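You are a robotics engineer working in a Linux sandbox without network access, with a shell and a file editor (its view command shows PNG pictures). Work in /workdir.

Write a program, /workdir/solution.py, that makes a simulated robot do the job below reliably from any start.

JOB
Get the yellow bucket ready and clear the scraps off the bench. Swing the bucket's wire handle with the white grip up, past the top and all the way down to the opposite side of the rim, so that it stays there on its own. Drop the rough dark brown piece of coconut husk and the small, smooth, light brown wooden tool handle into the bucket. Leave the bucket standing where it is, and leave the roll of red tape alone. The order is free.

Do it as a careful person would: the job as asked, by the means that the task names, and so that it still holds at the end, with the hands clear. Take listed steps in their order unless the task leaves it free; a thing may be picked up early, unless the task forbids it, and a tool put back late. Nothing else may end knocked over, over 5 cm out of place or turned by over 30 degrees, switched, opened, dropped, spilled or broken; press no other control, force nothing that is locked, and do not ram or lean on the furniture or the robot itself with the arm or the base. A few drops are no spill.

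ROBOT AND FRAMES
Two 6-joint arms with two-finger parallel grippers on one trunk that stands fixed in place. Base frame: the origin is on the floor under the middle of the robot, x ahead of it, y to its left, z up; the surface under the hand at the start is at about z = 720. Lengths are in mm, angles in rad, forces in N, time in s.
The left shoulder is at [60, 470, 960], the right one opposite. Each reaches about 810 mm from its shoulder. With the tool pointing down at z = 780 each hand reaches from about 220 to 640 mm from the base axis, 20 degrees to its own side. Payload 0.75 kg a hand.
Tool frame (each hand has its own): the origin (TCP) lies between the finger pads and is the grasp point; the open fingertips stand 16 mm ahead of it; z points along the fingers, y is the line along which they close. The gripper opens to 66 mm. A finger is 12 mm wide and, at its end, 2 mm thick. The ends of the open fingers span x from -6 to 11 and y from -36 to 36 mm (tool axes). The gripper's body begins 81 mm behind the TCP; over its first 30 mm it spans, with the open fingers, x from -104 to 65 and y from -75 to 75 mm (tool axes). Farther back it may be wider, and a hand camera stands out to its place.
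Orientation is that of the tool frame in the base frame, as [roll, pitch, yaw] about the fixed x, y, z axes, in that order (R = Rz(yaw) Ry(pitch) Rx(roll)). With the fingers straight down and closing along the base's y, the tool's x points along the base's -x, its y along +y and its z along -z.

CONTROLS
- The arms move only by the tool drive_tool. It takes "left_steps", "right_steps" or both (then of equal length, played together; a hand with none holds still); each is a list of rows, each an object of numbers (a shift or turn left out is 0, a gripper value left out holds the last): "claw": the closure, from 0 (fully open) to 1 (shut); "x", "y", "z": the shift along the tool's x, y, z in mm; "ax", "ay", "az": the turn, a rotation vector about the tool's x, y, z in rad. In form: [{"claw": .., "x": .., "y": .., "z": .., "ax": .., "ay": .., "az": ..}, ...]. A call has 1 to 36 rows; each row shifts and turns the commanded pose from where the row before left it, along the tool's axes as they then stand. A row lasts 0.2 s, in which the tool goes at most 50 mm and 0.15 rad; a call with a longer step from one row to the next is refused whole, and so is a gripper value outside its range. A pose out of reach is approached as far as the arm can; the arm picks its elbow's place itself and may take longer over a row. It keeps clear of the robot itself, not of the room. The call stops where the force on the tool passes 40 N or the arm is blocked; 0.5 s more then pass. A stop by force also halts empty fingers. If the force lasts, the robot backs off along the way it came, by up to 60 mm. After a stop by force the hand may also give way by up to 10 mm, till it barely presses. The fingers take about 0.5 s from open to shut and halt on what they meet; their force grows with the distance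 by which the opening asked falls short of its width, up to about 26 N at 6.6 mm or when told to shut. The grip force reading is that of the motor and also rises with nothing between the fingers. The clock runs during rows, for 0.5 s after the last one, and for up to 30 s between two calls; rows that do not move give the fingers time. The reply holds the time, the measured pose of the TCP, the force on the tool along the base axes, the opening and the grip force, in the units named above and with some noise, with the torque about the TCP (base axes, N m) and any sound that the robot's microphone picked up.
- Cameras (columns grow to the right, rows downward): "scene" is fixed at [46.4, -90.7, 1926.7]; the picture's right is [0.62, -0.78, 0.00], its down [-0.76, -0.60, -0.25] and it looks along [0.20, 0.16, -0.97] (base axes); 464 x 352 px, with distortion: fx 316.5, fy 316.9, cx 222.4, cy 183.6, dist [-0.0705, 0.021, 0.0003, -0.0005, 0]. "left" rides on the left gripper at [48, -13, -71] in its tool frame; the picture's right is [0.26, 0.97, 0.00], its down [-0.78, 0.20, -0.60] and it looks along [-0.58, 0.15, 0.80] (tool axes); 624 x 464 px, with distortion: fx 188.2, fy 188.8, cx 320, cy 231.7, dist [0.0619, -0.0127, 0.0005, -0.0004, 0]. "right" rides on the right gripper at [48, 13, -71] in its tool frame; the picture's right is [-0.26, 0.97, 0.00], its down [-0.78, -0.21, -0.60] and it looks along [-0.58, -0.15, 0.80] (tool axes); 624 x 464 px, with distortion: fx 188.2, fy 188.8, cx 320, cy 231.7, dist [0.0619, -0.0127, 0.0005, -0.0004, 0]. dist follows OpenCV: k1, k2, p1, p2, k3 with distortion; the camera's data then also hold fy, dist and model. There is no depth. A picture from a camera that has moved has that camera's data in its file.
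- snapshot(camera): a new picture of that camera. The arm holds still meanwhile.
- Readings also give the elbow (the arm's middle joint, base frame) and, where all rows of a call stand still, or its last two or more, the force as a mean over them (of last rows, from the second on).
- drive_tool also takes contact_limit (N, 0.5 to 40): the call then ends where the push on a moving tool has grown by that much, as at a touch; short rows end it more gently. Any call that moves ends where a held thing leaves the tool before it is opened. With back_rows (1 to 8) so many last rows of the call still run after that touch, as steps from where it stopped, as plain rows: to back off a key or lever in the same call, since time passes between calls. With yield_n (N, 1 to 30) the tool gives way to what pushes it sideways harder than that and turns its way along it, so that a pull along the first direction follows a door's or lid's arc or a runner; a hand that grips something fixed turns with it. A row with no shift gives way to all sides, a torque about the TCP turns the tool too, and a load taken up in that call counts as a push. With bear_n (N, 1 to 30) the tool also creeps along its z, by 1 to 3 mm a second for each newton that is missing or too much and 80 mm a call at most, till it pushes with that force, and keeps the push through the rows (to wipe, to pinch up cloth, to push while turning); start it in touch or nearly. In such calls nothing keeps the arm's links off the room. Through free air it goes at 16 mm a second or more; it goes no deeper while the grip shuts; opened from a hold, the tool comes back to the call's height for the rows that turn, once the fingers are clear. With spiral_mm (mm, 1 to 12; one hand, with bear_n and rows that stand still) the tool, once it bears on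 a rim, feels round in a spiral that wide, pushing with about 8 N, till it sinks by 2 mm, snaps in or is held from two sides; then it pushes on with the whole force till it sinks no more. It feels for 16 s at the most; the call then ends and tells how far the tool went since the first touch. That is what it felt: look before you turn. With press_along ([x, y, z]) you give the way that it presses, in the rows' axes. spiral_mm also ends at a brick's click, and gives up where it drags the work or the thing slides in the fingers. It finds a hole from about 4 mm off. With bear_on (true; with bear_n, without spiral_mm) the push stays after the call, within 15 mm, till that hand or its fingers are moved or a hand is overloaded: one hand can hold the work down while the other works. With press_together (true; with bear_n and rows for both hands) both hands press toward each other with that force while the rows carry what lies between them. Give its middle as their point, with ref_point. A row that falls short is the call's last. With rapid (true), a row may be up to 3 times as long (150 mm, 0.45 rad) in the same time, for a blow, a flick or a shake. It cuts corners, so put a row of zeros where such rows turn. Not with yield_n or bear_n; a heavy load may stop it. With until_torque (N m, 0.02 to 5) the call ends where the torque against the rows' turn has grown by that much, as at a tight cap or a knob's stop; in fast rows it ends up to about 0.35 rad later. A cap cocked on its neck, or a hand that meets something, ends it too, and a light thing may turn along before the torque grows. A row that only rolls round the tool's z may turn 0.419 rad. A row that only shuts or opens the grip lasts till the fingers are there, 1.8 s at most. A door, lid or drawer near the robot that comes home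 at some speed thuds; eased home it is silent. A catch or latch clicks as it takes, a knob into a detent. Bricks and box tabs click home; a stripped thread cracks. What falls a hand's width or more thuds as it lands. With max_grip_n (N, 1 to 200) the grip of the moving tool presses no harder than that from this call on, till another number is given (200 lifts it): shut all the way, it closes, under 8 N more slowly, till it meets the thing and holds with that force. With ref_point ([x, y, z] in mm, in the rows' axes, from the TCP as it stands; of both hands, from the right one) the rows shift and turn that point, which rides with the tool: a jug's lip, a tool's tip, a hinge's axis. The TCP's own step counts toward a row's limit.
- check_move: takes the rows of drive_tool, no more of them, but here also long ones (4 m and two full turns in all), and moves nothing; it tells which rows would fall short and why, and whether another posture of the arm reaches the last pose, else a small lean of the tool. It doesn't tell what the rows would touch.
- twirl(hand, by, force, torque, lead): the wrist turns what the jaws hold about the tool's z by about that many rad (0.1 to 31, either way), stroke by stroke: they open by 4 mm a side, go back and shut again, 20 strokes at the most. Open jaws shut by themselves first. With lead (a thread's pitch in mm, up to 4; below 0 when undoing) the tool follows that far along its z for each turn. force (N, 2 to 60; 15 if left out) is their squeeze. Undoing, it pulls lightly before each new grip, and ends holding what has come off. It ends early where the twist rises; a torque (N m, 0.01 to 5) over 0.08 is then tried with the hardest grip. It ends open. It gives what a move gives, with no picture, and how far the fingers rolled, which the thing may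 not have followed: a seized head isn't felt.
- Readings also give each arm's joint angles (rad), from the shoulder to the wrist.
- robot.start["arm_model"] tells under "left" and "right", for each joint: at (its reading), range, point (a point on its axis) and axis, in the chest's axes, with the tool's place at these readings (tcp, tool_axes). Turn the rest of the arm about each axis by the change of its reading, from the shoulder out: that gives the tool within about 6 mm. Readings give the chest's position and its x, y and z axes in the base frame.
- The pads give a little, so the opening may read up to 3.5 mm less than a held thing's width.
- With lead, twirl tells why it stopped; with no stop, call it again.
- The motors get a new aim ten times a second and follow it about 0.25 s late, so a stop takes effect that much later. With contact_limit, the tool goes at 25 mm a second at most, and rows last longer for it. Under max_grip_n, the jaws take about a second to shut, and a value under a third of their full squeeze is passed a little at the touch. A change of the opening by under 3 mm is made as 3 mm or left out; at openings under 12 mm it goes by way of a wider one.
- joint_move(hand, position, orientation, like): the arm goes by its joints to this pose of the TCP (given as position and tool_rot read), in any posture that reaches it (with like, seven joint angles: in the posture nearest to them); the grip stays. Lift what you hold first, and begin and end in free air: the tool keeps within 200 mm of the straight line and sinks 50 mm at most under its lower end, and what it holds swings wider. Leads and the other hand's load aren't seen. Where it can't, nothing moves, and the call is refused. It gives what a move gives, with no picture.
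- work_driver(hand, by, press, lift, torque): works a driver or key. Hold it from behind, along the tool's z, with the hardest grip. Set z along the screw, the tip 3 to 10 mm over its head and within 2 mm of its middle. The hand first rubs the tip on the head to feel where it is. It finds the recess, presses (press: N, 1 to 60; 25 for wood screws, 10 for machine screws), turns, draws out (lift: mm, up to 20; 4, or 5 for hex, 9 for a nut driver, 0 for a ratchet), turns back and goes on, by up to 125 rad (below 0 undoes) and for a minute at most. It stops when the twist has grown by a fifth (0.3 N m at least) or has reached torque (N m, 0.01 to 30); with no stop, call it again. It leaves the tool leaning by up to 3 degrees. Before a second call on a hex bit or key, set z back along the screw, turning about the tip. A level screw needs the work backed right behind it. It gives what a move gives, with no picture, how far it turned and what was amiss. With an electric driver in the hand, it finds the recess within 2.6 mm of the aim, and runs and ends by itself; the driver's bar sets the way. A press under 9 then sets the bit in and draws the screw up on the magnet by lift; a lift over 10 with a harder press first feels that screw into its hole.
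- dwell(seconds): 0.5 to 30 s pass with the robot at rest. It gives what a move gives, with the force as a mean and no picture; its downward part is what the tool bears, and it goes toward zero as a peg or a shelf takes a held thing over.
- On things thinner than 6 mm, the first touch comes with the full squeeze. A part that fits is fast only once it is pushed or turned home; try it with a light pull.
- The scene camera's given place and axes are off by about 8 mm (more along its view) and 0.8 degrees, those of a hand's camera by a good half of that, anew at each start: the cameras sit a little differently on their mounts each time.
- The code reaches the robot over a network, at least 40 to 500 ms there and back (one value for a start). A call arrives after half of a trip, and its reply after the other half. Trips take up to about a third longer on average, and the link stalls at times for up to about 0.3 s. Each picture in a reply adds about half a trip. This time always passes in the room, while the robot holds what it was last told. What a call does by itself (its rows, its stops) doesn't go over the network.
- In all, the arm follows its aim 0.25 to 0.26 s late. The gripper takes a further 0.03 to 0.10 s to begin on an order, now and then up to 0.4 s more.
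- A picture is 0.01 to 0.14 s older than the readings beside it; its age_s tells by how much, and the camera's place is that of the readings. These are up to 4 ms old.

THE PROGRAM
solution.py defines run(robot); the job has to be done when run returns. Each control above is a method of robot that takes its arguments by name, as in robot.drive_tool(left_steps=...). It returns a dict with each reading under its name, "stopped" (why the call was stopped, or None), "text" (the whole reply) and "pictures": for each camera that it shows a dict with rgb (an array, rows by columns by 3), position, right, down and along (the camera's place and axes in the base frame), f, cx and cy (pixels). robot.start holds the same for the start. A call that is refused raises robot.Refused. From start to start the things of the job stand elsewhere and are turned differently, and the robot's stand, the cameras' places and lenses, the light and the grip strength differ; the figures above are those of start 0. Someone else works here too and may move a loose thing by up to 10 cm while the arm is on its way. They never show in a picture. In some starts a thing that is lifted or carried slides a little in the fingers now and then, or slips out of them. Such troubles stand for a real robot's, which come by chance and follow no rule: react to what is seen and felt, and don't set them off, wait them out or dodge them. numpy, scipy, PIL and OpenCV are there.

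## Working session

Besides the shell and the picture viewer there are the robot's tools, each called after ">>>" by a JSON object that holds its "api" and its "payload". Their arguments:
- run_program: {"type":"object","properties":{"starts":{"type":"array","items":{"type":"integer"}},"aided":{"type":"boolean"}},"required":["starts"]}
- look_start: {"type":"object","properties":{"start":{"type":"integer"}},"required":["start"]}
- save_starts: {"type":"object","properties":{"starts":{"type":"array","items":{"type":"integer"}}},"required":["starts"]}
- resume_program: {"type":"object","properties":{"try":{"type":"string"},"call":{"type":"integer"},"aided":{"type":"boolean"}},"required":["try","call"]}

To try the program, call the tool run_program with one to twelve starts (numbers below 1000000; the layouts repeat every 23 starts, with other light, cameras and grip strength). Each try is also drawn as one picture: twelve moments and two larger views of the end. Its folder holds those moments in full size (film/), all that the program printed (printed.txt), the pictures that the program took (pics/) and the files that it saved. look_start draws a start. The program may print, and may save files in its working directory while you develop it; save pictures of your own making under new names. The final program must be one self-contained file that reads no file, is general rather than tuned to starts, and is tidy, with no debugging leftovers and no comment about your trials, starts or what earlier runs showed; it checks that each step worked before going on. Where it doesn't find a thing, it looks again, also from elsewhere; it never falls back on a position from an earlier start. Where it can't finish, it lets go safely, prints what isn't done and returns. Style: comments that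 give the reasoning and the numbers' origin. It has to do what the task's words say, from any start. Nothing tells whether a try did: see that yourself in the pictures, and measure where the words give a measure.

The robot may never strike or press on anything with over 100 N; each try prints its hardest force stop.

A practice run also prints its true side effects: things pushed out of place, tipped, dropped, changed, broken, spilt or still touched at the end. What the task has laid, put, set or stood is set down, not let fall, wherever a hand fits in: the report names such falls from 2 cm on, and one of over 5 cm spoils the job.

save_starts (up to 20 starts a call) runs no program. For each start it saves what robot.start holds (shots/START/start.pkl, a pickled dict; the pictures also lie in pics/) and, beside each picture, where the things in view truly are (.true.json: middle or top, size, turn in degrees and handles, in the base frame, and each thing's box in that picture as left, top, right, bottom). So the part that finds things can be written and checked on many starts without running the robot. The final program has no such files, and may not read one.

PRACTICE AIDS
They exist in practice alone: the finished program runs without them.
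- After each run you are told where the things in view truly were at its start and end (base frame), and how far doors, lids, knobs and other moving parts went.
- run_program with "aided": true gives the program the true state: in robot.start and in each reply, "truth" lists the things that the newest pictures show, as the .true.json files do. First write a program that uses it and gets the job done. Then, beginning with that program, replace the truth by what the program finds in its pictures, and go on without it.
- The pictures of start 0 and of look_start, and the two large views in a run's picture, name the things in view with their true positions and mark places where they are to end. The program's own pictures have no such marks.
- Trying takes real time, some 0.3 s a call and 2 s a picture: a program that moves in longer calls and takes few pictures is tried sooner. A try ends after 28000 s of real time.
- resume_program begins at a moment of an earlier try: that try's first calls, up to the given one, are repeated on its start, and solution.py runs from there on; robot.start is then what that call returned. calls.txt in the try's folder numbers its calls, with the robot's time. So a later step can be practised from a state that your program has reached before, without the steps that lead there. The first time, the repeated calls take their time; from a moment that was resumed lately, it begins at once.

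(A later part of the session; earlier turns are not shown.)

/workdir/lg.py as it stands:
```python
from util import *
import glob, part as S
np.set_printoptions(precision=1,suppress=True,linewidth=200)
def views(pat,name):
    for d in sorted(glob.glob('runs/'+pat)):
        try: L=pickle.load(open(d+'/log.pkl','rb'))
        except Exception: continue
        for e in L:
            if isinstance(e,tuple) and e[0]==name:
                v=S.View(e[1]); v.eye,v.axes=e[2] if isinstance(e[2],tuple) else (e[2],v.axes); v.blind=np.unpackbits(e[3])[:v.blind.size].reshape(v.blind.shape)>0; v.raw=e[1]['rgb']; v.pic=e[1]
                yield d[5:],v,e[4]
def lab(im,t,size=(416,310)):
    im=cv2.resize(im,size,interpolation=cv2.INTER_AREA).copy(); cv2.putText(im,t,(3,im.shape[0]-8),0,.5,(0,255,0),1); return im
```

View /workdir/runs/026_start4015/film.png

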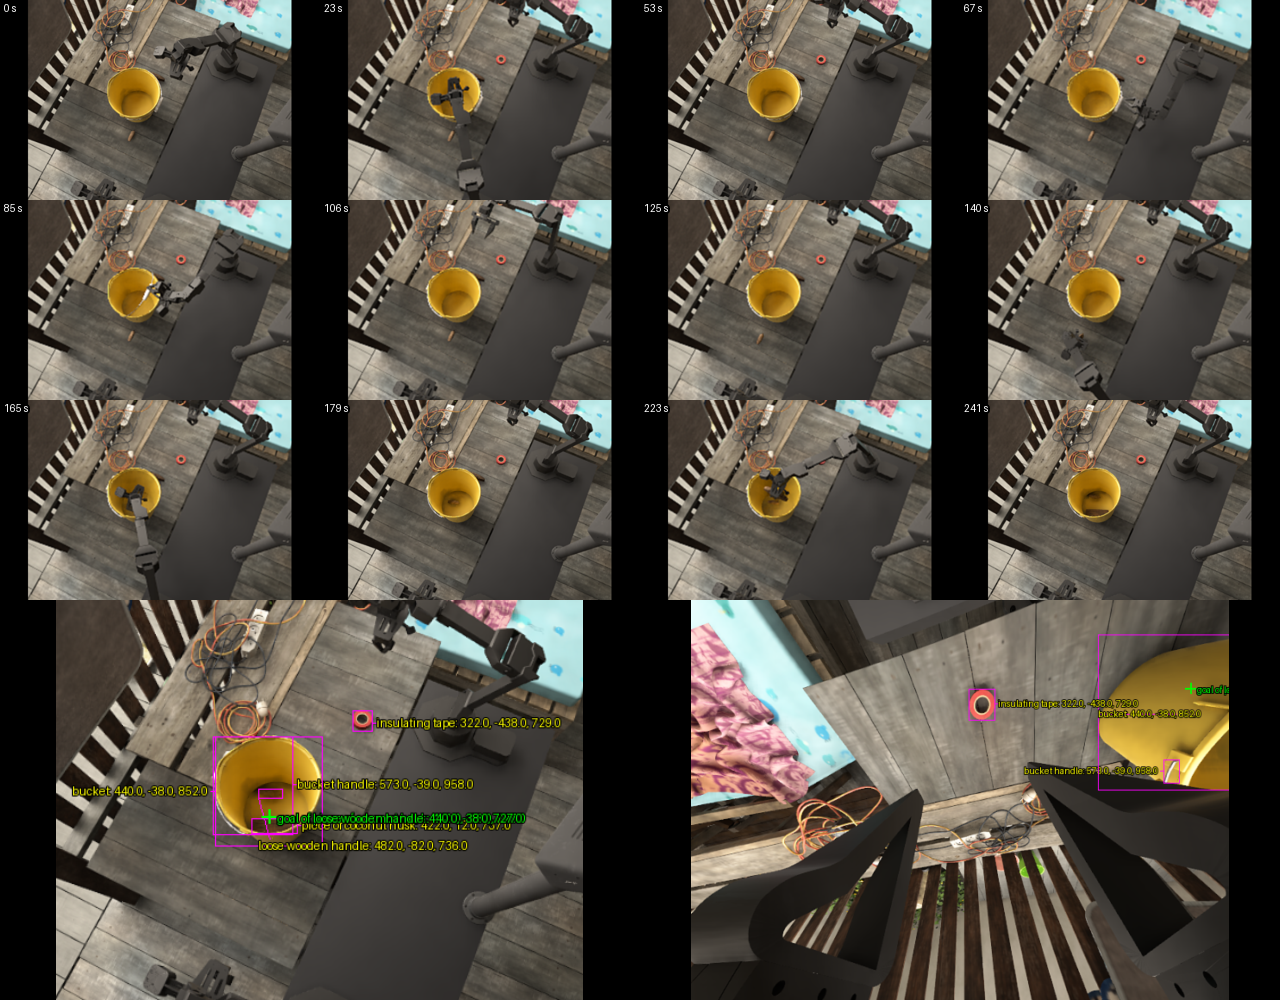

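>>> {"api": "run_program", "payload": {"starts": [23022,46000,69001,115002,230003,345004,460005,575006,690007,805008,920009,987654]}}

```text
start 23022: the program ran to its end; ended at 230 s after 150 calls; force stops 0; side effects: none; picture: runs/027_start23022/film.png
truly, at the start (base frame, mm): bucket handle middle [260.0, 12.0, 958.0], turned to 93.0 degrees (shut 93.0, open -93.0); piece of coconut husk middle [382.0, -290.0, 748.0], turned -95.0 degrees; bucket middle [392.0, 13.0, 852.0], turned -90.0 degrees; loose wooden handle middle [342.0, 195.0, 732.0], turned -90.0 degrees; insulating tape middle [272.0, -387.0, 729.0], turned -90.0 degrees
truly, at the end (base frame, mm): bucket handle middle [523.0, 15.0, 958.0], turned to -93.0 degrees (shut 93.0, open -93.0); piece of coconut husk middle [390.0, 38.0, 737.0], turned 1.0 degrees; bucket middle [390.0, 14.0, 852.0], turned -89.0 degrees; loose wooden handle middle [345.0, -48.0, 736.0], turned 141.0 degrees; insulating tape middle [272.0, -387.0, 729.0], turned -90.0 degrees
truly, parts that move: bucket handle turns from 93 (shut) to -93 (open) degrees: 93 at the start, -93 to 93 on the way, -93 at the end; tool drawer slides from 0 (shut) to 260 (open) mm: 0 at the start, 0 to 0 on the way, 0 at the end
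All done.

start 46000: the program ran to its end; ended at 206 s after 154 calls; force stops 0; side effects: none; picture: runs/027_start46000/film.png
truly, at the start (base frame, mm): bucket handle middle [310.0, -38.0, 958.0], turned to 93.0 degrees (shut 93.0, open -93.0); piece of coconut husk middle [244.0, -290.0, 748.0], turned 111.0 degrees; bucket middle [442.0, -38.0, 852.0], turned -90.0 degrees; loose wooden handle middle [393.0, 145.0, 732.0], turned -90.0 degrees
truly, at the end (base frame, mm): bucket handle middle [574.0, -39.0, 958.0], turned to -93.0 degrees (shut 93.0, open -93.0); piece of coconut husk middle [440.0, -62.0, 737.0], turned 175.0 degrees; bucket middle [442.0, -38.0, 852.0], turned -90.0 degrees; loose wooden handle middle [390.0, 21.0, 736.0], turned 28.0 degrees; insulating tape middle [322.0, -438.0, 729.0], turned -90.0 degrees
truly, parts that move: bucket handle turns from 93 (shut) to -93 (open) degrees: 93 at the start, -93 to 93 on the way, -93 at the end; tape drawer slides from 0 (shut) to 260 (open) mm: 0 at the start, 0 to 0 on the way, 0 at the end; tool drawer slides from 0 (shut) to 260 (open) mm: 0 at the start, 0 to 0 on the way, 0 at the end
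All done.

start 69001: the program ran to its end; ended at 232 s after 153 calls; force stops 0; side effects: none; picture: runs/027_start69001/film.png
truly, at the start (base frame, mm): bucket handle middle [260.0, 12.0, 958.0], turned to 93.0 degrees (shut 93.0, open -93.0); piece of coconut husk middle [308.0, -209.0, 748.0], turned 123.0 degrees; bucket middle [392.0, 13.0, 852.0], turned -90.0 degrees; loose wooden handle middle [342.0, 195.0, 732.0], turned -90.0 degrees; insulating tape middle [272.0, -387.0, 729.0], turned -90.0 degrees
truly, at the end (base frame, mm): bucket handle middle [523.0, 15.0, 958.0], turned to -93.0 degrees (shut 93.0, open -93.0); piece of coconut husk middle [376.0, 55.0, 737.0], turned -162.0 degrees; bucket middle [391.0, 13.0, 852.0], turned -90.0 degrees; loose wooden handle middle [432.0, -58.0, 736.0], turned -146.0 degrees; insulating tape middle [272.0, -387.0, 729.0], turned -90.0 degrees
truly, parts that move: bucket handle turns from 93 (shut) to -93 (open) degrees: 93 at the start, -93 to 93 on the way, -93 at the end; tape drawer slides from 0 (shut) to 260 (open) mm: 0 at the start, 0 to 0 on the way, 0 at the end
All done.

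start 115002: the program ran to its end; ended at 212 s after 153 calls; force stops 0; side effects: none; picture: runs/027_start115002/film.png
truly, at the start (base frame, mm): bucket handle middle [260.0, 12.0, 958.0], turned to 93.0 degrees (shut 93.0, open -93.0); piece of coconut husk middle [408.0, -339.0, 748.0], turned 99.0 degrees; bucket middle [392.0, 13.0, 852.0], turned -90.0 degrees; loose wooden handle middle [342.0, 195.0, 732.0], turned -90.0 degrees; insulating tape middle [272.0, -387.0, 729.0], turned -90.0 degrees
truly, at the end (base frame, mm): bucket handle middle [524.0, 13.0, 958.0], turned to -93.0 degrees (shut 93.0, open -93.0); piece of coconut husk middle [427.0, 32.0, 737.0], turned 130.0 degrees; bucket middle [392.0, 13.0, 852.0], turned -90.0 degrees; loose wooden handle middle [428.0, -47.0, 736.0], turned -15.0 degrees; insulating tape middle [272.0, -387.0, 729.0], turned -90.0 degrees
truly, parts that move: bucket handle turns from 93 (shut) to -93 (open) degrees: 93 at the start, -93 to 93 on the way, -93 at the end; tape drawer slides from 0 (shut) to 260 (open) mm: 0 at the start, 0 to 0 on the way, 0 at the end
All done.

start 230003: the program ran to its end; ended at 248 s after 151 calls; force stops 0; side effects: none; picture: runs/027_start230003/film.png
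truly, at the start (base frame, mm): bucket handle middle [260.0, 12.0, 958.0], turned to 93.0 degrees (shut 93.0, open -93.0); piece of coconut husk middle [379.0, -367.0, 748.0], turned 114.0 degrees; bucket middle [392.0, 13.0, 852.0], turned -90.0 degrees; loose wooden handle middle [342.0, 195.0, 732.0], turned -90.0 degrees; insulating tape middle [272.0, -387.0, 729.0], turned -90.0 degrees
truly, at the end (base frame, mm): bucket handle middle [523.0, 14.0, 958.0], turned to -93.0 degrees (shut 93.0, open -93.0); piece of coconut husk middle [394.0, 25.0, 737.0], turned -127.0 degrees; bucket middle [390.0, 13.0, 852.0], turned -90.0 degrees; loose wooden handle middle [452.0, -7.0, 738.0], turned -24.0 degrees; insulating tape middle [272.0, -387.0, 729.0], turned -90.0 degrees
truly, parts that move: bucket handle turns from 93 (shut) to -93 (open) degrees: 93 at the start, -93 to 93 on the way, -93 at the end
All done.

start 345004: the program ran to its end; ended at 271 s after 165 calls; force stops 0; side effects: none; picture: runs/027_start345004/film.png
truly, at the start (base frame, mm): bucket handle middle [310.0, 62.0, 958.0], turned to 93.0 degrees (shut 93.0, open -93.0); piece of coconut husk middle [454.0, -235.0, 748.0], turned 171.0 degrees; bucket middle [442.0, 63.0, 852.0], turned -90.0 degrees; loose wooden handle middle [392.0, 245.0, 732.0], turned -90.0 degrees; insulating tape middle [322.0, -337.0, 729.0], turned -90.0 degrees
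truly, at the end (base frame, mm): bucket handle middle [572.0, 66.0, 958.0], turned to -93.0 degrees (shut 93.0, open -93.0); piece of coconut husk middle [456.0, 39.0, 737.0], turned 179.0 degrees; bucket middle [439.0, 64.0, 852.0], turned -89.0 degrees; loose wooden handle middle [420.0, -9.0, 736.0], turned 156.0 degrees; insulating tape middle [322.0, -337.0, 729.0], turned -90.0 degrees
truly, parts that move: bucket handle turns from 93 (shut) to -93 (open) degrees: 93 at the start, -93 to 93 on the way, -93 at the end; tape drawer slides from 0 (shut) to 260 (open) mm: 0 at the start, 0 to 0 on the way, 0 at the end; tool drawer slides from 0 (shut) to 260 (open) mm: 0 at the start, 0 to 0 on the way, 0 at the end
All done.

start 460005: the program ran to its end; ended at 229 s after 164 calls; force stops 0; side effects: none; picture: runs/027_start460005/film.png
truly, at the start (base frame, mm): bucket handle middle [310.0, -38.0, 958.0], turned to 93.0 degrees (shut 93.0, open -93.0); piece of coconut husk middle [449.0, -414.0, 748.0], turned 127.0 degrees; bucket middle [442.0, -38.0, 852.0], turned -90.0 degrees; loose wooden handle middle [393.0, 145.0, 732.0], turned -90.0 degrees
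truly, at the end (base frame, mm): bucket handle middle [575.0, -38.0, 958.0], turned to -93.0 degrees (shut 93.0, open -93.0); piece of coconut husk middle [451.0, -58.0, 737.0], turned -179.0 degrees; bucket middle [442.0, -38.0, 852.0], turned -90.0 degrees; loose wooden handle middle [382.0, 13.0, 736.0], turned -120.0 degrees; insulating tape middle [322.0, -438.0, 729.0], turned -90.0 degrees
truly, parts that move: bucket handle turns from 93 (shut) to -93 (open) degrees: 93 at the start, -93 to 93 on the way, -93 at the end; tape drawer slides from 0 (shut) to 260 (open) mm: 0 at the start, 0 to 0 on the way, 0 at the end
All done.

start 575006: the program ran to its end; ended at 246 s after 166 calls; force stops 0; side effects: none; picture: runs/027_start575006/film.png
truly, at the start (base frame, mm): bucket handle middle [260.0, 12.0, 958.0], turned to 93.0 degrees (shut 93.0, open -93.0); piece of coconut husk middle [414.0, -198.0, 748.0], turned 41.0 degrees; bucket middle [393.0, 12.0, 852.0], turned -90.0 degrees; loose wooden handle middle [343.0, 195.0, 732.0], turned -90.0 degrees
truly, at the end (base frame, mm): bucket handle middle [524.0, 13.0, 958.0], turned to -93.0 degrees (shut 93.0, open -93.0); piece of coconut husk middle [404.0, 38.0, 737.0], turned -171.0 degrees; bucket middle [391.0, 13.0, 852.0], turned -90.0 degrees; loose wooden handle middle [401.0, -9.0, 736.0], turned 167.0 degrees; insulating tape middle [272.0, -388.0, 729.0], turned -90.0 degrees
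truly, parts that move: bucket handle turns from 93 (shut) to -93 (open) degrees: 93 at the start, -93 to 93 on the way, -93 at the end; tape drawer slides from 0 (shut) to 260 (open) mm: 0 at the start, 0 to 0 on the way, 0 at the end; tool drawer slides from 0 (shut) to 260 (open) mm: 0 at the start, 0 to 0 on the way, 0 at the end
All done.

start 690007: the program ran to its end; ended at 222 s after 158 calls; force stops 0; side effects: none; picture: runs/027_start690007/film.png
truly, at the start (base frame, mm): bucket handle middle [260.0, -38.0, 958.0], turned to 93.0 degrees (shut 93.0, open -93.0); piece of coconut husk middle [392.0, -415.0, 748.0], turned -173.0 degrees; bucket middle [392.0, -37.0, 852.0], turned -90.0 degrees; loose wooden handle middle [342.0, 145.0, 732.0], turned -90.0 degrees
truly, at the end (base frame, mm): bucket handle middle [521.0, -38.0, 958.0], turned to -93.0 degrees (shut 93.0, open -93.0); piece of coconut husk middle [369.0, -4.0, 737.0], turned -115.0 degrees; bucket middle [388.0, -38.0, 852.0], turned -90.0 degrees; loose wooden handle middle [450.0, -16.0, 736.0], turned 141.0 degrees; insulating tape middle [272.0, -437.0, 729.0], turned -90.0 degrees
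truly, parts that move: bucket handle turns from 93 (shut) to -93 (open) degrees: 93 at the start, -93 to 93 on the way, -93 at the end
All done.

start 805008: the program ran to its end; ended at 676 s after 432 calls; force stops 0; side effects: none; picture: runs/027_start805008/film.png
truly, at the start (base frame, mm): bucket handle middle [260.0, 12.0, 958.0], turned to 93.0 degrees (shut 93.0, open -93.0); piece of coconut husk middle [407.0, -328.0, 748.0], turned 2.0 degrees; bucket middle [393.0, 12.0, 852.0], turned -90.0 degrees; loose wooden handle middle [343.0, 195.0, 732.0], turned -90.0 degrees
truly, at the end (base frame, mm): bucket handle middle [523.0, 14.0, 958.0], turned to -93.0 degrees (shut 93.0, open -93.0); piece of coconut husk middle [381.0, 4.0, 752.0], turned 41.0 degrees; bucket middle [390.0, 13.0, 852.0], turned -89.0 degrees; loose wooden handle middle [427.0, -23.0, 761.0], turned 148.0 degrees; insulating tape middle [272.0, -388.0, 729.0], turned -90.0 degrees
truly, parts that move: bucket handle turns from 93 (shut) to -93 (open) degrees: 93 at the start, -93 to 93 on the way, -93 at the end; tape drawer slides from 0 (shut) to 260 (open) mm: 0 at the start, 0 to 0 on the way, 0 at the end
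Setback in dropping the wooden tool handle into the bucket: it is not seen in the bucket
Setback in dropping the wooden tool handle into the bucket: it is not in sight
Setback in dropping the wooden tool handle into the bucket: it is not in sight
Setback in dropping the wooden tool handle into the bucket: it is not in sight
Setback in dropping the wooden tool handle into the bucket: it is not in sight
Setback in dropping the wooden tool handle into the bucket: it is not in sight
Setback in dropping the wooden tool handle into the bucket: it is not in sight
Setback in dropping the wooden tool handle into the bucket: it is not in sight
Not done: dropping the wooden tool handle into the bucket

start 920009: the program ran to its end; ended at 210 s after 154 calls; force stops 0; side effects: none; picture: runs/027_start920009/film.png
truly, at the start (base frame, mm): bucket handle middle [260.0, 12.0, 958.0], turned to 93.0 degrees (shut 93.0, open -93.0); piece of coconut husk middle [314.0, -211.0, 748.0], turned -152.0 degrees; bucket middle [392.0, 13.0, 852.0], turned -90.0 degrees; loose wooden handle middle [342.0, 195.0, 732.0], turned -90.0 degrees; insulating tape middle [272.0, -387.0, 729.0], turned -90.0 degrees
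truly, at the end (base frame, mm): bucket handle middle [524.0, 13.0, 958.0], turned to -93.0 degrees (shut 93.0, open -93.0); piece of coconut husk middle [356.0, 51.0, 737.0], turned -138.0 degrees; bucket middle [391.0, 13.0, 852.0], turned -90.0 degrees; loose wooden handle middle [445.0, -17.0, 736.0], turned 138.0 degrees; insulating tape middle [272.0, -387.0, 729.0], turned -90.0 degrees
truly, parts that move: bucket handle turns from 93 (shut) to -93 (open) degrees: 93 at the start, -93 to 93 on the way, -93 at the end; tape drawer slides from 0 (shut) to 260 (open) mm: 0 at the start, 0 to 0 on the way, 0 at the end; tool drawer slides from 0 (shut) to 260 (open) mm: 0 at the start, 0 to 0 on the way, 0 at the end
All done.

start 987654: the program ran to its end; ended at 649 s after 439 calls; force stops 0; side effects: none; picture: runs/027_start987654/film.png
truly, at the start (base frame, mm): bucket handle middle [260.0, 12.0, 958.0], turned to 93.0 degrees (shut 93.0, open -93.0); piece of coconut husk middle [358.0, -301.0, 748.0], turned -97.0 degrees; bucket middle [393.0, 12.0, 852.0], turned -90.0 degrees; loose wooden handle middle [343.0, 195.0, 732.0], turned -90.0 degrees
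truly, at the end (base frame, mm): bucket handle middle [524.0, 13.0, 958.0], turned to -93.0 degrees (shut 93.0, open -93.0); piece of coconut husk middle [387.0, 4.0, 752.0], turned -98.0 degrees; bucket middle [392.0, 12.0, 852.0], turned -90.0 degrees; loose wooden handle middle [427.0, -18.0, 761.0], turned 154.0 degrees; insulating tape middle [272.0, -388.0, 729.0], turned -90.0 degrees
truly, parts that move: bucket handle turns from 93 (shut) to -93 (open) degrees: 93 at the start, -93 to 93 on the way, -93 at the end; tape drawer slides from 0 (shut) to 260 (open) mm: 0 at the start, 0 to 0 on the way, 0 at the end
Setback in dropping the wooden tool handle into the bucket: it is not seen in the bucket
Setback in dropping the wooden tool handle into the bucket: it is not in sight
Setback in dropping the wooden tool handle into the bucket: it is not in sight
Setback in dropping the wooden tool handle into the bucket: it is not in sight
Setback in dropping the wooden tool handle into the bucket: it is not in sight
Setback in dropping the wooden tool handle into the bucket: it is not in sight
Setback in dropping the wooden tool handle into the bucket: it is not in sight
Setback in dropping the wooden tool handle into the bucket: it is not in sight
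Not done: dropping the wooden tool handle into the bucket
```

```bash
cd /workdir && ls runs/027_start805008 runs/027_start805008/pics | head -80 && cat runs/027_start805008/printed.txt | head -40 && grep -n "def sees_inside" -A60 src/b_see.py
```

```text
runs/027_start805008:
calls.txt
film
film.png
pics
printed.txt
solution.py

runs/027_start805008/pics:
000_left.json
000_left.png
000_right.json
000_right.png
000_scene.json
000_scene.png
002_scene.json
002_scene.png
005_left.json
005_left.png
009_left.json
009_left.png
012_left.json
012_left.png
016_left.json
016_left.png
021_right.json
021_right.png
025_right.json
025_right.png
028_right.json
028_right.png
032_right.json
032_right.png
035_scene.json
035_scene.png
036_scene.json
036_scene.png
040_left.json
040_left.png
043_left.json
043_left.png
075_left.json
075_left.png
078_scene.json
078_scene.png
082_left.json
082_left.png
085_left.json
085_left.png
124_left.json
124_left.png
126_scene.json
126_scene.png
129_right.json
129_right.png
134_left.json
134_left.png
138_right.json
138_right.png
143_left.json
143_left.png
148_right.json
148_right.png
152_left.json
152_left.png
157_right.json
157_right.png
161_left.json
161_left.png
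166_left.json
166_left.png
170_right.json
170_right.png
173_scene.json
173_scene.png
176_right.json
176_right.png
180_left.json
180_left.png
185_right.json
Setback in dropping the wooden tool handle into the bucket: it is not seen in the bucket
Setback in dropping the wooden tool handle into the bucket: it is not in sight
Setback in dropping the wooden tool handle into the bucket: it is not in sight
Setback in dropping the wooden tool handle into the bucket: it is not in sight
Setback in dropping the wooden tool handle into the bucket: it is not in sight
Setback in dropping the wooden tool handle into the bucket: it is not in sight
Setback in dropping the wooden tool handle into the bucket: it is not in sight
Setback in dropping the wooden tool handle into the bucket: it is not in sight
Not done: dropping the wooden tool handle into the bucket
222:def sees_inside(view, bucket, kind):
223-    """Whether a view from over the bucket shows a brown patch in it as long as this scrap."""
224-    cells = np.stack(np.meshgrid(*[np.arange(-130, 131, 2.0)] * 2, [0]), -1)[:, :, 0]
225-    where = view.project(at_height(bucket, BENCH + 20) + cells)
226-    floor = (np.linalg.norm(cells, axis=2) < 120) & (sample(view.blind, where, outside=1) < 0.3)
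227-    # In light or shade, a scrap has about half as much green over blue as the floor around it.
228-    colour = sample(view.rgb[..., 1] - view.rgb[..., 2], where)
229-    dull = colour < 0.65 * cv2.morphologyEx(colour, cv2.MORPH_CLOSE, disc(45))
230-    dull &= floor & (sample(view.glare, where) < 0.5)  # glare is dull too
231-    return any(2 * max(cv2.minAreaRect(outline(blob))[1]) > SHAPES[kind][0][0] - 25
232-               for blob in blobs(morph(dull, cv2.MORPH_OPEN, 7), 120))
233-
234-
235-@dataclass
236-class Scrap:
237-    centre: np.ndarray
238-    along: np.ndarray
239-    size: tuple
240-    misfit: float  # about 1 when the outline has just the expected size
241-    whole: bool  # False when part of it may be hidden
242-
243-
244-# The part of the bench that the arms can reach, as a map with cells of 2 mm.
245-BENCH_MAP = np.stack(np.meshgrid(np.arange(130, 700, 2.0), np.arange(-700, 600, 2.0),
246-                                 [BENCH + 20], indexing="ij"), -1)[:, :, 0]
247-
248-
249-def find_tape(view):
250-    """The middle of the red tape, a ring 62 mm wide, or None."""
251-    red = (view.redness > 0.4) & (abs(view.yellowness) < 0.15) & ~view.blind
252-    for blob in blobs(sample(red, view.project(BENCH_MAP)) > 0.5, 250):
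253-        points = BENCH_MAP[blob]
254-        spokes = np.linalg.norm(points - points.mean(0), axis=1)
255-        if 18 < spokes.mean() < 34 and spokes.max() < 50:
256-            return points.mean(0)
257-    return None
258-
259-
260-def find_scraps(view, kind):
261-    """Brown patches on the grey bench that have this scrap's size and shade, best first."""
262-    where = view.project(BENCH_MAP)
263-    redness, yellowness, light = (sample(m, where) for m in
264-                                  (view.redness, view.yellowness, view.light))
265-    # The blurred fringes of the bucket and the tape pass through brown, so they count as hidden.
266-    vivid = morph((view.yellowness > 0.7) | (view.redness > 0.5), cv2.MORPH_OPEN, 3)
267-    hidden = sample(view.blind | morph(vivid, cv2.MORPH_DILATE, 5), where, outside=1) > 0.3
268-    # Orange cables would join up with a scrap near them. Seen sharply they are redder than a
269-    # scrap; blurred, their coil is a patch over 100 mm wide.
270-    coloured = (redness + yellowness > 0.2) & ~hidden
271-    cable = coloured & (redness > 0.31) & (light > np.median(view.light[~view.blind]) - 0.1)
272-    coil = morph(morph(coloured, cv2.MORPH_CLOSE, 27), cv2.MORPH_OPEN, 51)
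273-    unclear = hidden | coil | morph(cable, cv2.MORPH_DILATE, 11)
274-    bench = (redness + yellowness < 0.17) & ~unclear
275-    brown = (redness > 0.11) & (yellowness > 0.09) & (redness < yellowness + 0.1) & ~unclear
276-    brown = morph(morph(brown, cv2.MORPH_CLOSE, 3), cv2.MORPH_OPEN, 5)
277-    found = []
278-    for blob in blobs(brown, 100):
279-        around = morph(blob, cv2.MORPH_DILATE, 17) & ~morph(blob, cv2.MORPH_DILATE, 5) & ~hidden
280-        if around.sum() < 50 or bench[around].mean() < 0.5:
281-            continue
282-        if not (0.14 < np.median(redness[blob]) < 0.3 and np.median(yellowness[blob]) < 0.45):
```

```bash
cd /workdir && cat src/d_job.py
```

```text
# ---------------------------------------------------------------- planning

class Swing:
    """The poses of a hand whose jaws lie round the grip. Angles here are in degrees."""

    def __init__(self, hand, bucket, ahead):
        self.hand, self.ahead = hand, ahead
        self.hinge = at_height(bucket, HINGE_Z)
        self.across = -SIDE[hand] * np.cross(UP, ahead)  # along the hinge, away from the arm

    def outward(self, angle):
        return -np.cos(np.radians(angle)) * self.ahead + np.sin(np.radians(angle)) * UP

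    def grip(self, angle):
        return self.hinge + BAIL_RADIUS * self.outward(angle)

    def pose(self, angle, tilt, depth, lead=0.0, skew=0.0, aside=-18.0):
        """The pose for the handle at this angle, with the fingers pointing down by tilt.

        Their ends reach past the grip's axis by depth, and their middle runs ahead of it by lead.
        They cross the grip aside from its middle, since a rib of the bucket stands behind that.
        """
        onward = self.outward(tilt + 90)
        pointing = np.tan(np.radians(skew)) * self.across - self.outward(tilt)
        axes = tool_axes(pointing, SIDE[self.hand] * onward)
        ends = self.grip(angle) + aside * self.across + depth * pointing + lead * onward
        return ends - axes @ TIP, axes

    def way_over(self):
        """The poses from 50 degrees to as far down the other side as the jaws can bear the grip.

        For reach the wrist leans back, and toward its shoulder by no more than keeps the camera
        off the wire. Past the top the grip rests on the front finger; once that pushes nearly
        toward the hinge, it would wedge.
        """
        leans = sorted(product(range(37), range(41)), key=lambda p: p[0]**2 + 3 * p[1]**2)
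        way = []
        for angle in range(50, 155, 8):
            tilt = np.interp(angle, [42, 90, 120, 150], [28, 66, 85, 92])
            depth = np.interp(angle, [110, 135], [24, 17])  # less as the rim comes near
            lead = np.interp(angle, [80, 110], [PLAY, -PLAY])
            poses = (self.pose(angle, tilt - less, depth, lead, skew)
                     for skew, less in leans if angle - tilt + less <= 68)
            pose = next((pose for pose in poses if reachable(self.hand, pose)), None)
            if pose is None and angle < 115:
                raise Setback("the arm can't take the handle past the top")
            if pose is None:
                break
            way.append(pose)
        return way


def pose_beside(hand, bucket, ahead):
    """Where a hand sees the whole bucket, with the lug on its own side square on."""
    across = -SIDE[hand] * np.cross(UP, ahead)
    return (at_height(bucket - 320 * across, RIM_Z + 80),
            tool_axes(across - 0.6 * UP, SIDE[hand] * ahead))


def pose_above(hand, bucket):
    """Where a hand sees the bucket's rim and floor, as upright as its reach allows."""
    away = unit(at_height(bucket - shoulder(hand), 0))
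    poses = [(at_height(bucket - 30 * away, RIM_Z + 110),
              tool_axes(lean * away - UP, -SIDE[hand] * away)) for lean in np.arange(0.3, 1.5, 0.1)]
    return next((pose for pose in poses if reachable(hand, pose)), poses[-1])


@dataclass
class Grasp:
    hand: str
    pose: tuple
    opening: float

    def backed(self, by):
        return self.pose[0] - by * self.pose[1][:, 2], self.pose[1]


def plan_grasp(room, scrap, like=None):
    """The most upright grasp across a scrap that leaves room; with like, one close to that one."""
    _, width, height = scrap.size
    best, best_cost = None, np.inf
    hands = [like.hand] if like else SIDE
    # A roll lifts one finger, which still has to meet the scrap near its widest part.
    rolls = [r for r in (0, 7, -7, 14, -14, 22, -22, 30, -30, 40, -40)
             if width * np.sin(np.radians(abs(r))) < 0.65 * height]
    pitches = sorted(range(-60, 61, 12), key=abs)
    openings = OPEN, min(OPEN, width + 22)
    for roll, pitch, opening, hand, sign in product(rolls, pitches, openings, hands, (1, -1)):
        closing = sign * np.cross(UP, scrap.along)
        axes = (rotation(np.radians(roll) * scrap.along) @ rotation(np.radians(pitch) * closing)
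                @ tool_axes(-UP, closing))
        # The lower finger ends just over the bench, or 40 mm under the top of a tall scrap.
        level = BENCH + max(2, height - 40) + opening / 2 * abs(axes[2, 1])
        ends = scrap.centre + axes[:, 2] * (level - scrap.centre[2]) / axes[2, 2]
        grasp = Grasp(hand, (ends - axes @ TIP, axes), opening)
        # Costs are weighed against millimetres of room.
        cost = 0.1 * abs(pitch) + roll**2 / 40 + 0.2 * (OPEN - opening)
        cost += 0.02 * np.linalg.norm(ends - shoulder(hand))
        cost += 15 * max(0, -axes[2, 0])  # a camera on the hand's low side has a poor view
        cost += (35 * np.linalg.norm(turn_between(like.pose[1], axes)) if like
                 else np.linalg.norm(turn_between(DOWN, axes)))
        way = [grasp.backed(by) for by in (0, *HOVER)]
        if cost >= best_cost or not all(reachable(hand, pose) for pose in way):
            continue
        balls = hand_balls(hand, opening)
        gap = min(room.clearance(hand, grasp.pose, balls[6:]),
                  *(room.clearance(hand, pose, balls, bench=False) for pose in way))
        cost += max(0, 35 - gap)**2 / 25
        if gap > 3 and cost < best_cost:
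            best, best_cost = grasp, cost
    if best is None:
        raise Setback("no hand has room to take it")
    return best


def plan_drop(room, arm):
    """Poses from over the bucket to as deep inside it as the loaded hand fits.

    High up, the hand has to lean toward its shoulder to reach; it straightens as it sinks.
    """
    balls = hand_balls(arm.hand, OPEN, arm.load)
    away = unit(at_height(room.bucket - shoulder(arm.hand), 0))

    def way_in(twist):
        way, last = [], (30, 20)
        for z in RIM_Z + np.array([100, 40, -20, -70, -110, -150]):
            options = []
            for lean, short in product(range(0, 51, 10), range(-40, 41, 20)):
                axes = rotation(np.radians(lean) * np.cross(away, UP)) @ rot_z(twist) @ DOWN
                pose = at_height(room.bucket, z) - short * away, axes
                gap = room.clearance(arm.hand, pose, balls) if reachable(arm.hand, pose) else 0
                if gap > 22:  # twice what the hand may be off
                    change = np.hypot(2 * (lean - last[0]), short - last[1])
                    options.append((change / 6 - min(gap, 40), (lean, short), pose))
            if not options:
                break
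            _, last, pose = min(options, key=lambda option: option[0])
            way.append(pose)
        return way

    ways = [way for way in map(way_in, np.radians(range(0, 360, 40))) if len(way) >= 3]
    if not ways:
        raise Setback("the hand doesn't reach into the bucket")
    # One step deeper is worth half a radian more of turning the joints.
    return min(ways, key=lambda w: abs(joints_for(arm.hand, w[0]) - arm.joints).max() - len(w) / 2)


# ---------------------------------------------------------------- the job

class Job:
    def __init__(self, robot):
        self.robot = robot
        self.room = Room()
        self.arms = {hand: Arm(robot, hand, self.room) for hand in SIDE}
        self.scene_shift = np.zeros(3)  # brings the scene camera into line with the hands
        self.ahead = None  # the way that the handle has to swing
        self.grasp = None  # where a hand has last gone down for a scrap
        self.empty_places = []  # where a close look found no scrap

    def withdraw(self):
        """Park both arms. A scrap that is still in a hand is first set down where it was taken."""
        if self.grasp is not None:
            arm, over = self.arms[self.grasp.hand], self.grasp.backed(HOVER[1])
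            if arm.holds():
                with suppress(Setback):  # a touch ends the way down
                    arm.travel(over)
                    arm.straight(self.grasp.backed(HOVER[0]), step=10)
                    arm.straight(self.grasp.backed(3), step=3, wary=True)
            arm.release()
            if arm.distance_to(self.grasp.pose) < HOVER[0]:
                arm.straight(over, step=15)
            self.grasp = None
        for arm in self.arms.values():
            arm.release()
            arm.park()

    def overview(self):
        """A scene picture with both arms out of the way; it updates the bucket and the tape."""
        self.withdraw()
        view = View(self.robot.snapshot(camera="scene")["pictures"]["scene"])
        view.eye += self.scene_shift
        bucket = find_bucket(view)
        self.room.bucket = self.search_bucket() if bucket is None else bucket
        self.note_tape(view)
        return view

    def search_bucket(self):
        """Look for the bucket with the hands, from higher than its handle could stand."""
        for (x, y), (hand, arm) in product(((300, 110), (360, 200)), self.arms.items()):
            pose = np.array([x, y * SIDE[hand], RIM_Z + 180]), DOWN_AHEAD
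            bucket = find_bucket(arm.look_from(pose))
            arm.park()
            if bucket is not None:
                return bucket
        raise Setback("the bucket is not in sight")

    def note_tape(self, view):
        tape = find_tape(view)
        if tape is not None:
            self.room.tape = tape

    def nearer_arm(self):
        return self.arms["left" if self.room.bucket[1] > 0 else "right"]

    def calibrate(self):
        """Look at the bucket in postures like those of the job, and fit the joints' offsets."""
        self.overview()
        bucket, sightings = self.room.bucket, []
        for hand, arm in self.arms.items():
            side = SIDE[hand]
            low = at_height(bucket + [-60, 340 * side, 0], BENCH + 180)
            for pose in ((low + 50 * UP, CAMERA_DOWN),
                         (low, tool_axes([0, -0.6 * side, -1], np.array([side, 0, 0]))),
                         pose_beside(hand, bucket, np.array([1, 0, 0])), pose_above(hand, bucket)):
                view = arm.look_from(pose)
                position, axes = arm.pose
                sightings.append((hand, arm.joints, (view.eye - position) @ axes,
                                  outline_rays(view) @ axes))
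                if self.room.tape is None:
                    self.note_tape(view)
            arm.park()
        self.overview()
        if np.linalg.norm(self.room.bucket - bucket) > 6:
            raise Setback("the bucket was moved meanwhile")
        offsets, self.room.bucket = fit_offsets(sightings, bucket)
        self.scene_shift += self.room.bucket - bucket
        for hand, arm in self.arms.items():
            arm.offsets = offsets[hand]

    # The handle

    def swing_handle(self):
        view = self.overview()
        arm, bucket = self.nearer_arm(), self.room.bucket
        if self.ahead is not None and self.handle_is_over(arm):
            return
        ahead = find_swing_direction(view, bucket)
        if ahead is None:  # the rim may hide the grip from the scene camera
            near = at_height(bucket - [200, 0, 0], RIM_Z + 120), DOWN_AHEAD
            ahead = find_swing_direction(arm.look_from(near), bucket)
        if ahead is None:
            raise Setback("the grip is not in sight")
        self.ahead = ahead
        swing = Swing(arm.hand, bucket, ahead)
        self.aim_at_grip(arm, swing)
        way = swing.way_over()
        try:
            self.hook(arm, swing)
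            for pose in way:  # no corrections: a step back would push the bucket
                arm.straight(pose, step=8)
        finally:
            arm.fingers(OPEN)
            position, axes = arm.pose
            arm.straight((position - 50 * axes[:, 2] - 30 * axes[2, 2] * UP, axes), step=15)
        if not self.handle_is_over(arm):
            raise Setback("the handle doesn't lie on the far side")

    def aim_at_grip(self, arm, swing):
        """Look at the grip from near and nearer, and move the hinge to where that puts it."""
        for distance, asides in ((100, (15, -20, 45)), (55, (10, -5, 25))):
            for aside in np.add(asides, arm.mount_shift[0]):  # both ends have to be in the picture
                pose = swing.pose(REST, HOOK_TILT, -distance, lead=13, aside=aside)
                grip = find_grip(arm.look_from(pose), swing.grip(REST), swing.across)
                if grip is not None:
                    break
            else:
                raise Setback("the hand's camera doesn't find the grip")
            swing.hinge = swing.hinge + grip - swing.grip(REST)

    @staticmethod
    def hook(arm, swing):
        """Lift the grip on the lower finger's end, then close the jaws loosely round it.

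        The grip lies right at the bucket's lip, so the finger can go deep only over the rim.
        """
        bearing = OPEN / 2 - GRIP_RADIUS
        arm.settle(swing.pose(REST, HOOK_TILT, -25, lead=bearing - 10))
        arm.settle(swing.pose(REST, HOOK_TILT, 5, lead=bearing - 8), step=6)
        for angle, depth in ((5, 5), (15, 1), (24, 4), (34, 11), (42, 20)):
            arm.settle(swing.pose(angle, max(HOOK_TILT, angle - 14), depth, lead=bearing), step=6)
        arm.fingers(0, force=4)
        if not GRIP_RADIUS < arm.gap < 3 * GRIP_RADIUS:
            raise Setback("the grip is not between the fingers")
        arm.fingers(2 * (GRIP_RADIUS + PLAY))

    def handle_is_over(self, arm):
        view = arm.look_from(pose_beside(arm.hand, self.room.bucket, self.ahead))
        return sees_wire_down(view, self.room.bucket, self.ahead)

    # The scraps

    def clear(self, kind):
        scrap, sure = self.search(kind)
        if not sure and any(self.lies_inside(arm, kind) for arm in self.arms.values()):
            return  # it slipped out over the bucket, or the first look inside missed it
        if scrap is None:
            raise Setback("it is not in sight")
        scrap, self.grasp = self.aim_at_scrap(kind, scrap)
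        arm = self.arms[self.grasp.hand]
        self.take(arm, scrap, self.grasp)
        self.drop(arm, plan_drop(self.room, arm))
        if not self.lies_inside(arm, kind):
            raise Setback("it is not seen in the bucket")
        if any(s.whole and s.misfit < SURE for s in find_scraps(self.overview(), kind)):
            raise Setback("it still shows on the bench")

    def bench_views(self):
        """The scene picture, then views from both hands that see round and under the bucket."""
        yield self.overview()
        for x, y, z, lean in ((-20, 270, 1080, 0.0), (-90, 250, 1040, -0.2), (20, 240, 1040, 0.45),
                              (-90, 440, 1080, 0.0)):
            for hand in ("right", "left"):
                pose = (at_height(self.room.bucket + [x, y * SIDE[hand], 0], z),
                        tool_axes([lean, -0.2 * SIDE[hand], -1], DOWN[:, 1]))
                if reachable(hand, pose):
                    view = self.arms[hand].look_from(pose)
                    self.arms[hand].park()
                    self.note_tape(view)
                    yield view

    def search(self, kind):
        """The first sure sight of a scrap, else the likeliest or None; and whether it is sure."""
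        def doubt(scrap):
            visits = sum(np.linalg.norm(scrap.centre - place) < 30 for place in self.empty_places)
            return scrap.misfit + visits

        best = []
        for view in self.bench_views():
            best = sorted(best + find_scraps(view, kind), key=doubt)[:1]
            if best and doubt(best[0]) < SURE:
                return best[0], True
        return (best[0] if best else None), False

    def aim_at_scrap(self, kind, scrap):
        """Close in on a scrap, with a new look at each stop, since someone may move it."""
        grasp, height = plan_grasp(self.room, scrap), HOVER[1]
        arm = self.arms[grasp.hand]
        for _ in range(8):
            view = arm.look_from(grasp.backed(height))
            self.note_tape(view)
            near = [s for s in find_scraps(view, kind)
                    if np.linalg.norm(s.centre - scrap.centre) < 150]
            if not near:
                self.empty_places.append(scrap.centre)
                raise Setback("it is not where it was seen")
            # A slanting view tells poorly which way up it lies and where its middle is lengthwise,
            # so the view before has a say in both.
            seen = min(near, key=lambda s: s.misfit + 0.5 * (s.size != scrap.size))
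            slide = (seen.centre - scrap.centre) @ seen.along
            if abs(slide) < seen.size[0] / 4:
                seen.centre = seen.centre - slide / 2 * seen.along
            scrap, grasp = seen, plan_grasp(self.room, seen, like=grasp)
            aimed = (arm.distance_to(grasp.backed(height)) < height / 3
                     and np.linalg.norm(turn_between(grasp.pose[1], arm.pose[1])) < 0.25)
            if aimed and height == HOVER[0]:
                return scrap, grasp
            height = HOVER[0] if aimed else HOVER[1]
        raise Setback("the views of it don't agree")

    @staticmethod
    def take(arm, scrap, grasp):
        length, width, height = scrap.size
        position, axes = grasp.pose
        arm.settle(grasp.backed(HOVER[0] - 4), within=4)
        # The joints' friction reads as a force, so a touch can be told only once the hand sinks.
        arm.straight(grasp.backed(HOVER[0] - 12), step=4, opening=grasp.opening)
        arm.straight(grasp.backed(13), step=4, wary=True)
        # In a rolled hand the lower finger rises as it closes; the hand follows it down.
        opening = min(grasp.opening, width + 12)
        arm.fingers(opening)
        arm.feel_forward(16 + (grasp.opening - opening) / 2 * abs(axes[2, 1] / axes[2, 2]))
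        arm.fingers(0)
        arm.load = [(*(scrap.centre + s * scrap.along - position) @ axes, max(width, height) / 2)
                    for s in np.linspace(-0.35, 0.35, 3) * length]
        if not arm.holds():
            raise Setback("the fingers missed it")
        arm.straight(grasp.backed(HOVER[1]), step=15)
        if not arm.holds():
            raise Setback("it slipped out")

    @staticmethod
    def drop(arm, way):
        # Up beside the bucket, then in: what slips out on a wide detour could roll off the bench.
        (position, axes), (over, over_axes) = arm.pose, way[0]
        beside = at_height(position, over[2])
        turn = turn_between(axes, over_axes)
        arm.travel(way[0], vias=[(beside + out * unit(beside - over), rotation(part * turn) @ axes)
                                 for out, part in product((0, 30, 60, 90), (0, 0.3, 0.6, 1))])
        arm.settle(way[0], within=8)
        passed = way[:1]
        try:
            for pose in way[1:]:
                arm.straight(pose, step=20)
                passed.append(pose)
                if not arm.holds():
                    raise Setback("it slipped out")
        finally:
            arm.release()
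            for pose in reversed(passed[:len(way) - 1]):
                arm.straight(pose, step=20)

    def lies_inside(self, arm, kind):
        view = arm.look_from(pose_above(arm.hand, self.room.bucket))
        arm.park()
        return sees_inside(view, self.room.bucket, kind)


def attempt(what, tries, step, *arguments):
    """Repeat a step until it works. Each try begins with a new look, so it meets what changed."""
    for _ in range(tries):
        try:
            step(*arguments)
            return True
        except Setback as setback:
            print(f"Setback in {what}: {setback}")
    return False


def run(robot):
    job = Job(robot)
    # The handle goes first, so that it lies on the far side, out of the way of the loaded hands.
    # The short scrap goes in before the long one, so that each shows in the bucket by its length.
    steps = [("swinging the handle over", 4, job.swing_handle)]
    steps += [(f"dropping the {kind} into the bucket", 8, job.clear, kind) for kind in (WOOD, HUSK)]
    calibrated = attempt("measuring the arms against the bucket", 3, job.calibrate)
    undone = [step[0] for step in steps if not (calibrated and attempt(*step))]
    if not attempt("withdrawing the hands", 3, job.withdraw):
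        undone.append("withdrawing the hands")
    print("Not done: " + "; ".join(undone) if undone else "All done.")
```

```bash
cd /workdir && ls runs/027_start987654/pics | grep png | tr '\n' ' '; cat util.py | head -40; cat t20.py; python - <<'E'
from PIL import Image
import glob
a=Image.open('runs/027_start805008/pics/124_left.png')
a.resize((1248,928)).save('v_a.png')
E
```

```text
000_left.png 000_right.png 000_scene.png 002_scene.png 005_left.png 009_left.png 012_left.png 016_left.png 021_right.png 025_right.png 028_right.png 032_right.png 035_scene.png 036_scene.png 040_left.png 043_left.png 079_left.png 082_scene.png 085_left.png 089_left.png 128_left.png 130_scene.png 133_right.png 138_left.png 142_right.png 147_left.png 151_right.png 156_left.png 160_right.png 165_left.png 169_left.png 174_right.png 176_scene.png 179_right.png 183_left.png 188_right.png 192_left.png 197_right.png 201_left.png 205_right.png 210_left.png 213_left.png 218_right.png 220_scene.png 223_right.png 227_left.png 231_right.png 236_left.png 240_right.png 244_left.png 249_right.png 253_left.png 257_left.png 262_right.png 264_scene.png 267_right.png 271_left.png 275_right.png 280_left.png 284_right.png 288_left.png 292_right.png 297_left.png 300_left.png 304_right.png 307_scene.png 310_right.png 314_left.png 318_right.png 322_left.png 327_right.png 331_left.png 335_right.png 339_left.png 344_left.png 348_right.png 350_scene.png 353_right.png 357_left.png 361_right.png 365_left.png 370_right.png 374_left.png 378_right.png 382_left.png 386_left.png 391_right.png 393_scene.png 396_right.png 400_left.png 404_right.png 408_left.png 412_right.png 417_left.png 421_right.png 425_left.png 428_left.png 432_right.png 435_scene.png 438_right.png 441_right.png 480_right.png 482_scene.png import pickle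,json,numpy as np,cv2
def load(s):
    d=pickle.load(open(f'/workdir/shots/{s}/start.pkl','rb'))
    th={}
    for c in ['scene','left','right']:
        for t in json.load(open(f'/workdir/shots/{s}/pics/000_{c}.true.json'))['things']:
            th.setdefault(t['name'],dict(t)).setdefault('boxes',{})[c]=t.get('box')
    return d,th
def crop(im,box,m=12,size=460):
    l,t,r,b=box; c=((l+r)/2,(t+b)/2); h=max(r-l,b-t)/2+m; s=size/2/h
    M=np.array([[s,0,size/2-s*c[0]],[0,s,size/2-s*c[1]]])
    return cv2.warpAffine(im,M,(size,size),flags=cv2.INTER_CUBIC)
def sheet(ims,n,path):
    ims=list(ims)
    while len(ims)%n: ims.append(np.zeros_like(ims[0]))
    m=np.vstack([np.hstack(ims[i:i+n]) for i in range(0,len(ims),n)])
    cv2.imwrite(path,m[...,::-1] if m.ndim==3 else m)
def proj(p,P,pos=None,C=None):
    C=np.array([p['right'],p['down'],p['along']]) if C is None else C
    X=(np.asarray(P,float)-(p['position'] if pos is None else pos))@C.T
    x=X[...,0]/X[...,2];y=X[...,1]/X[...,2];r=x*x+y*y;k1,k2,p1,p2,k3=p['dist'];g=1+k1*r+k2*r*r
    return np.stack([p['cx']+p['f']*(x*g+2*p1*x*y+p2*(r+2*x*x)),p['cy']+p['fy']*(y*g+p1*(r+2*y*y)+2*p2*x*y)],-1)
def top(p,c,z,half,res):
    a=np.arange(half,-half,-res);X,Y=np.meshgrid(a,a,indexing='ij')
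    uv=proj(p,np.stack([X+c[0],Y+c[1],0*X+z],-1)).astype(np.float32)
    return cv2.remap(p['rgb'],uv[...,0],uv[...,1],cv2.INTER_CUBIC)
def rays(p,uv,C=None):
    C=np.array([p['right'],p['down'],p['along']]) if C is None else C
    K=np.array([[p['f'],0,p['cx']],[0,p['fy'],p['cy']],[0,0,1]])
    n=cv2.undistortPointsIter(np.asarray(uv,float).reshape(-1,1,2),K,np.asarray(p['dist'],float),None,None,(3,30,1e-4))[:,0]
    d=np.c_[n,np.ones(len(n))]@C
    return d/np.linalg.norm(d,axis=1,keepdims=True)
import sys
from lg import *
from part import *
P=sys.argv[1]
def longest(view,bucket,th=.62):
    cells = np.stack(np.meshgrid(*[np.arange(-130, 131, 2.0)] * 2, [0]), -1)[:, :, 0]
    where = view.project(at_height(bucket, BENCH + 20) + cells)
    floor = (np.linalg.norm(cells, axis=2) < 120) & (sample(view.blind, where, outside=1) < 0.3)
    colour = sample(view.rgb[..., 1] - view.rgb[..., 2], where)
    dull = colour < th * cv2.morphologyEx(colour, cv2.MORPH_CLOSE, disc(45))
    dull &= floor & (sample(view.glare, where) < 0.5)
    return max([0]+[2 * max(cv2.minAreaRect(outline(blob))[1]) for blob in blobs(morph(dull, cv2.MORPH_OPEN, 7), 120)])
B={};S_={'w':[],'p':[],'e':[]}
for run,view,args in views(P,'sees_inside'):
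    B[run]=args[0]; S_[args[1][0]].append([longest(view,args[0],t) for t in (.58,.62,.66,.7,.74)])
for i,(run,view,args) in enumerate(views(P,'outline_rays')):
    if i%4==3: S_['e'].append([longest(view,B[run],t) for t in (.58,.62,.66,.7,.74)])
for k,v in S_.items(): v=np.sort(np.array(v),0); print(k,len(v),'\nlow\n',v[:3],'\nhigh\n',v[-3:])
print('grip none',[run for run,v,a in views(P,'find_grip') if find_grip(v,*a) is None])
print('bucket none',[run for run,v,a in views(P,'find_bucket') if find_bucket(v) is None])
print('wire false',[run for run,v,a in views(P,'sees_wire_down') if not sees_wire_down(v,*a)])
```

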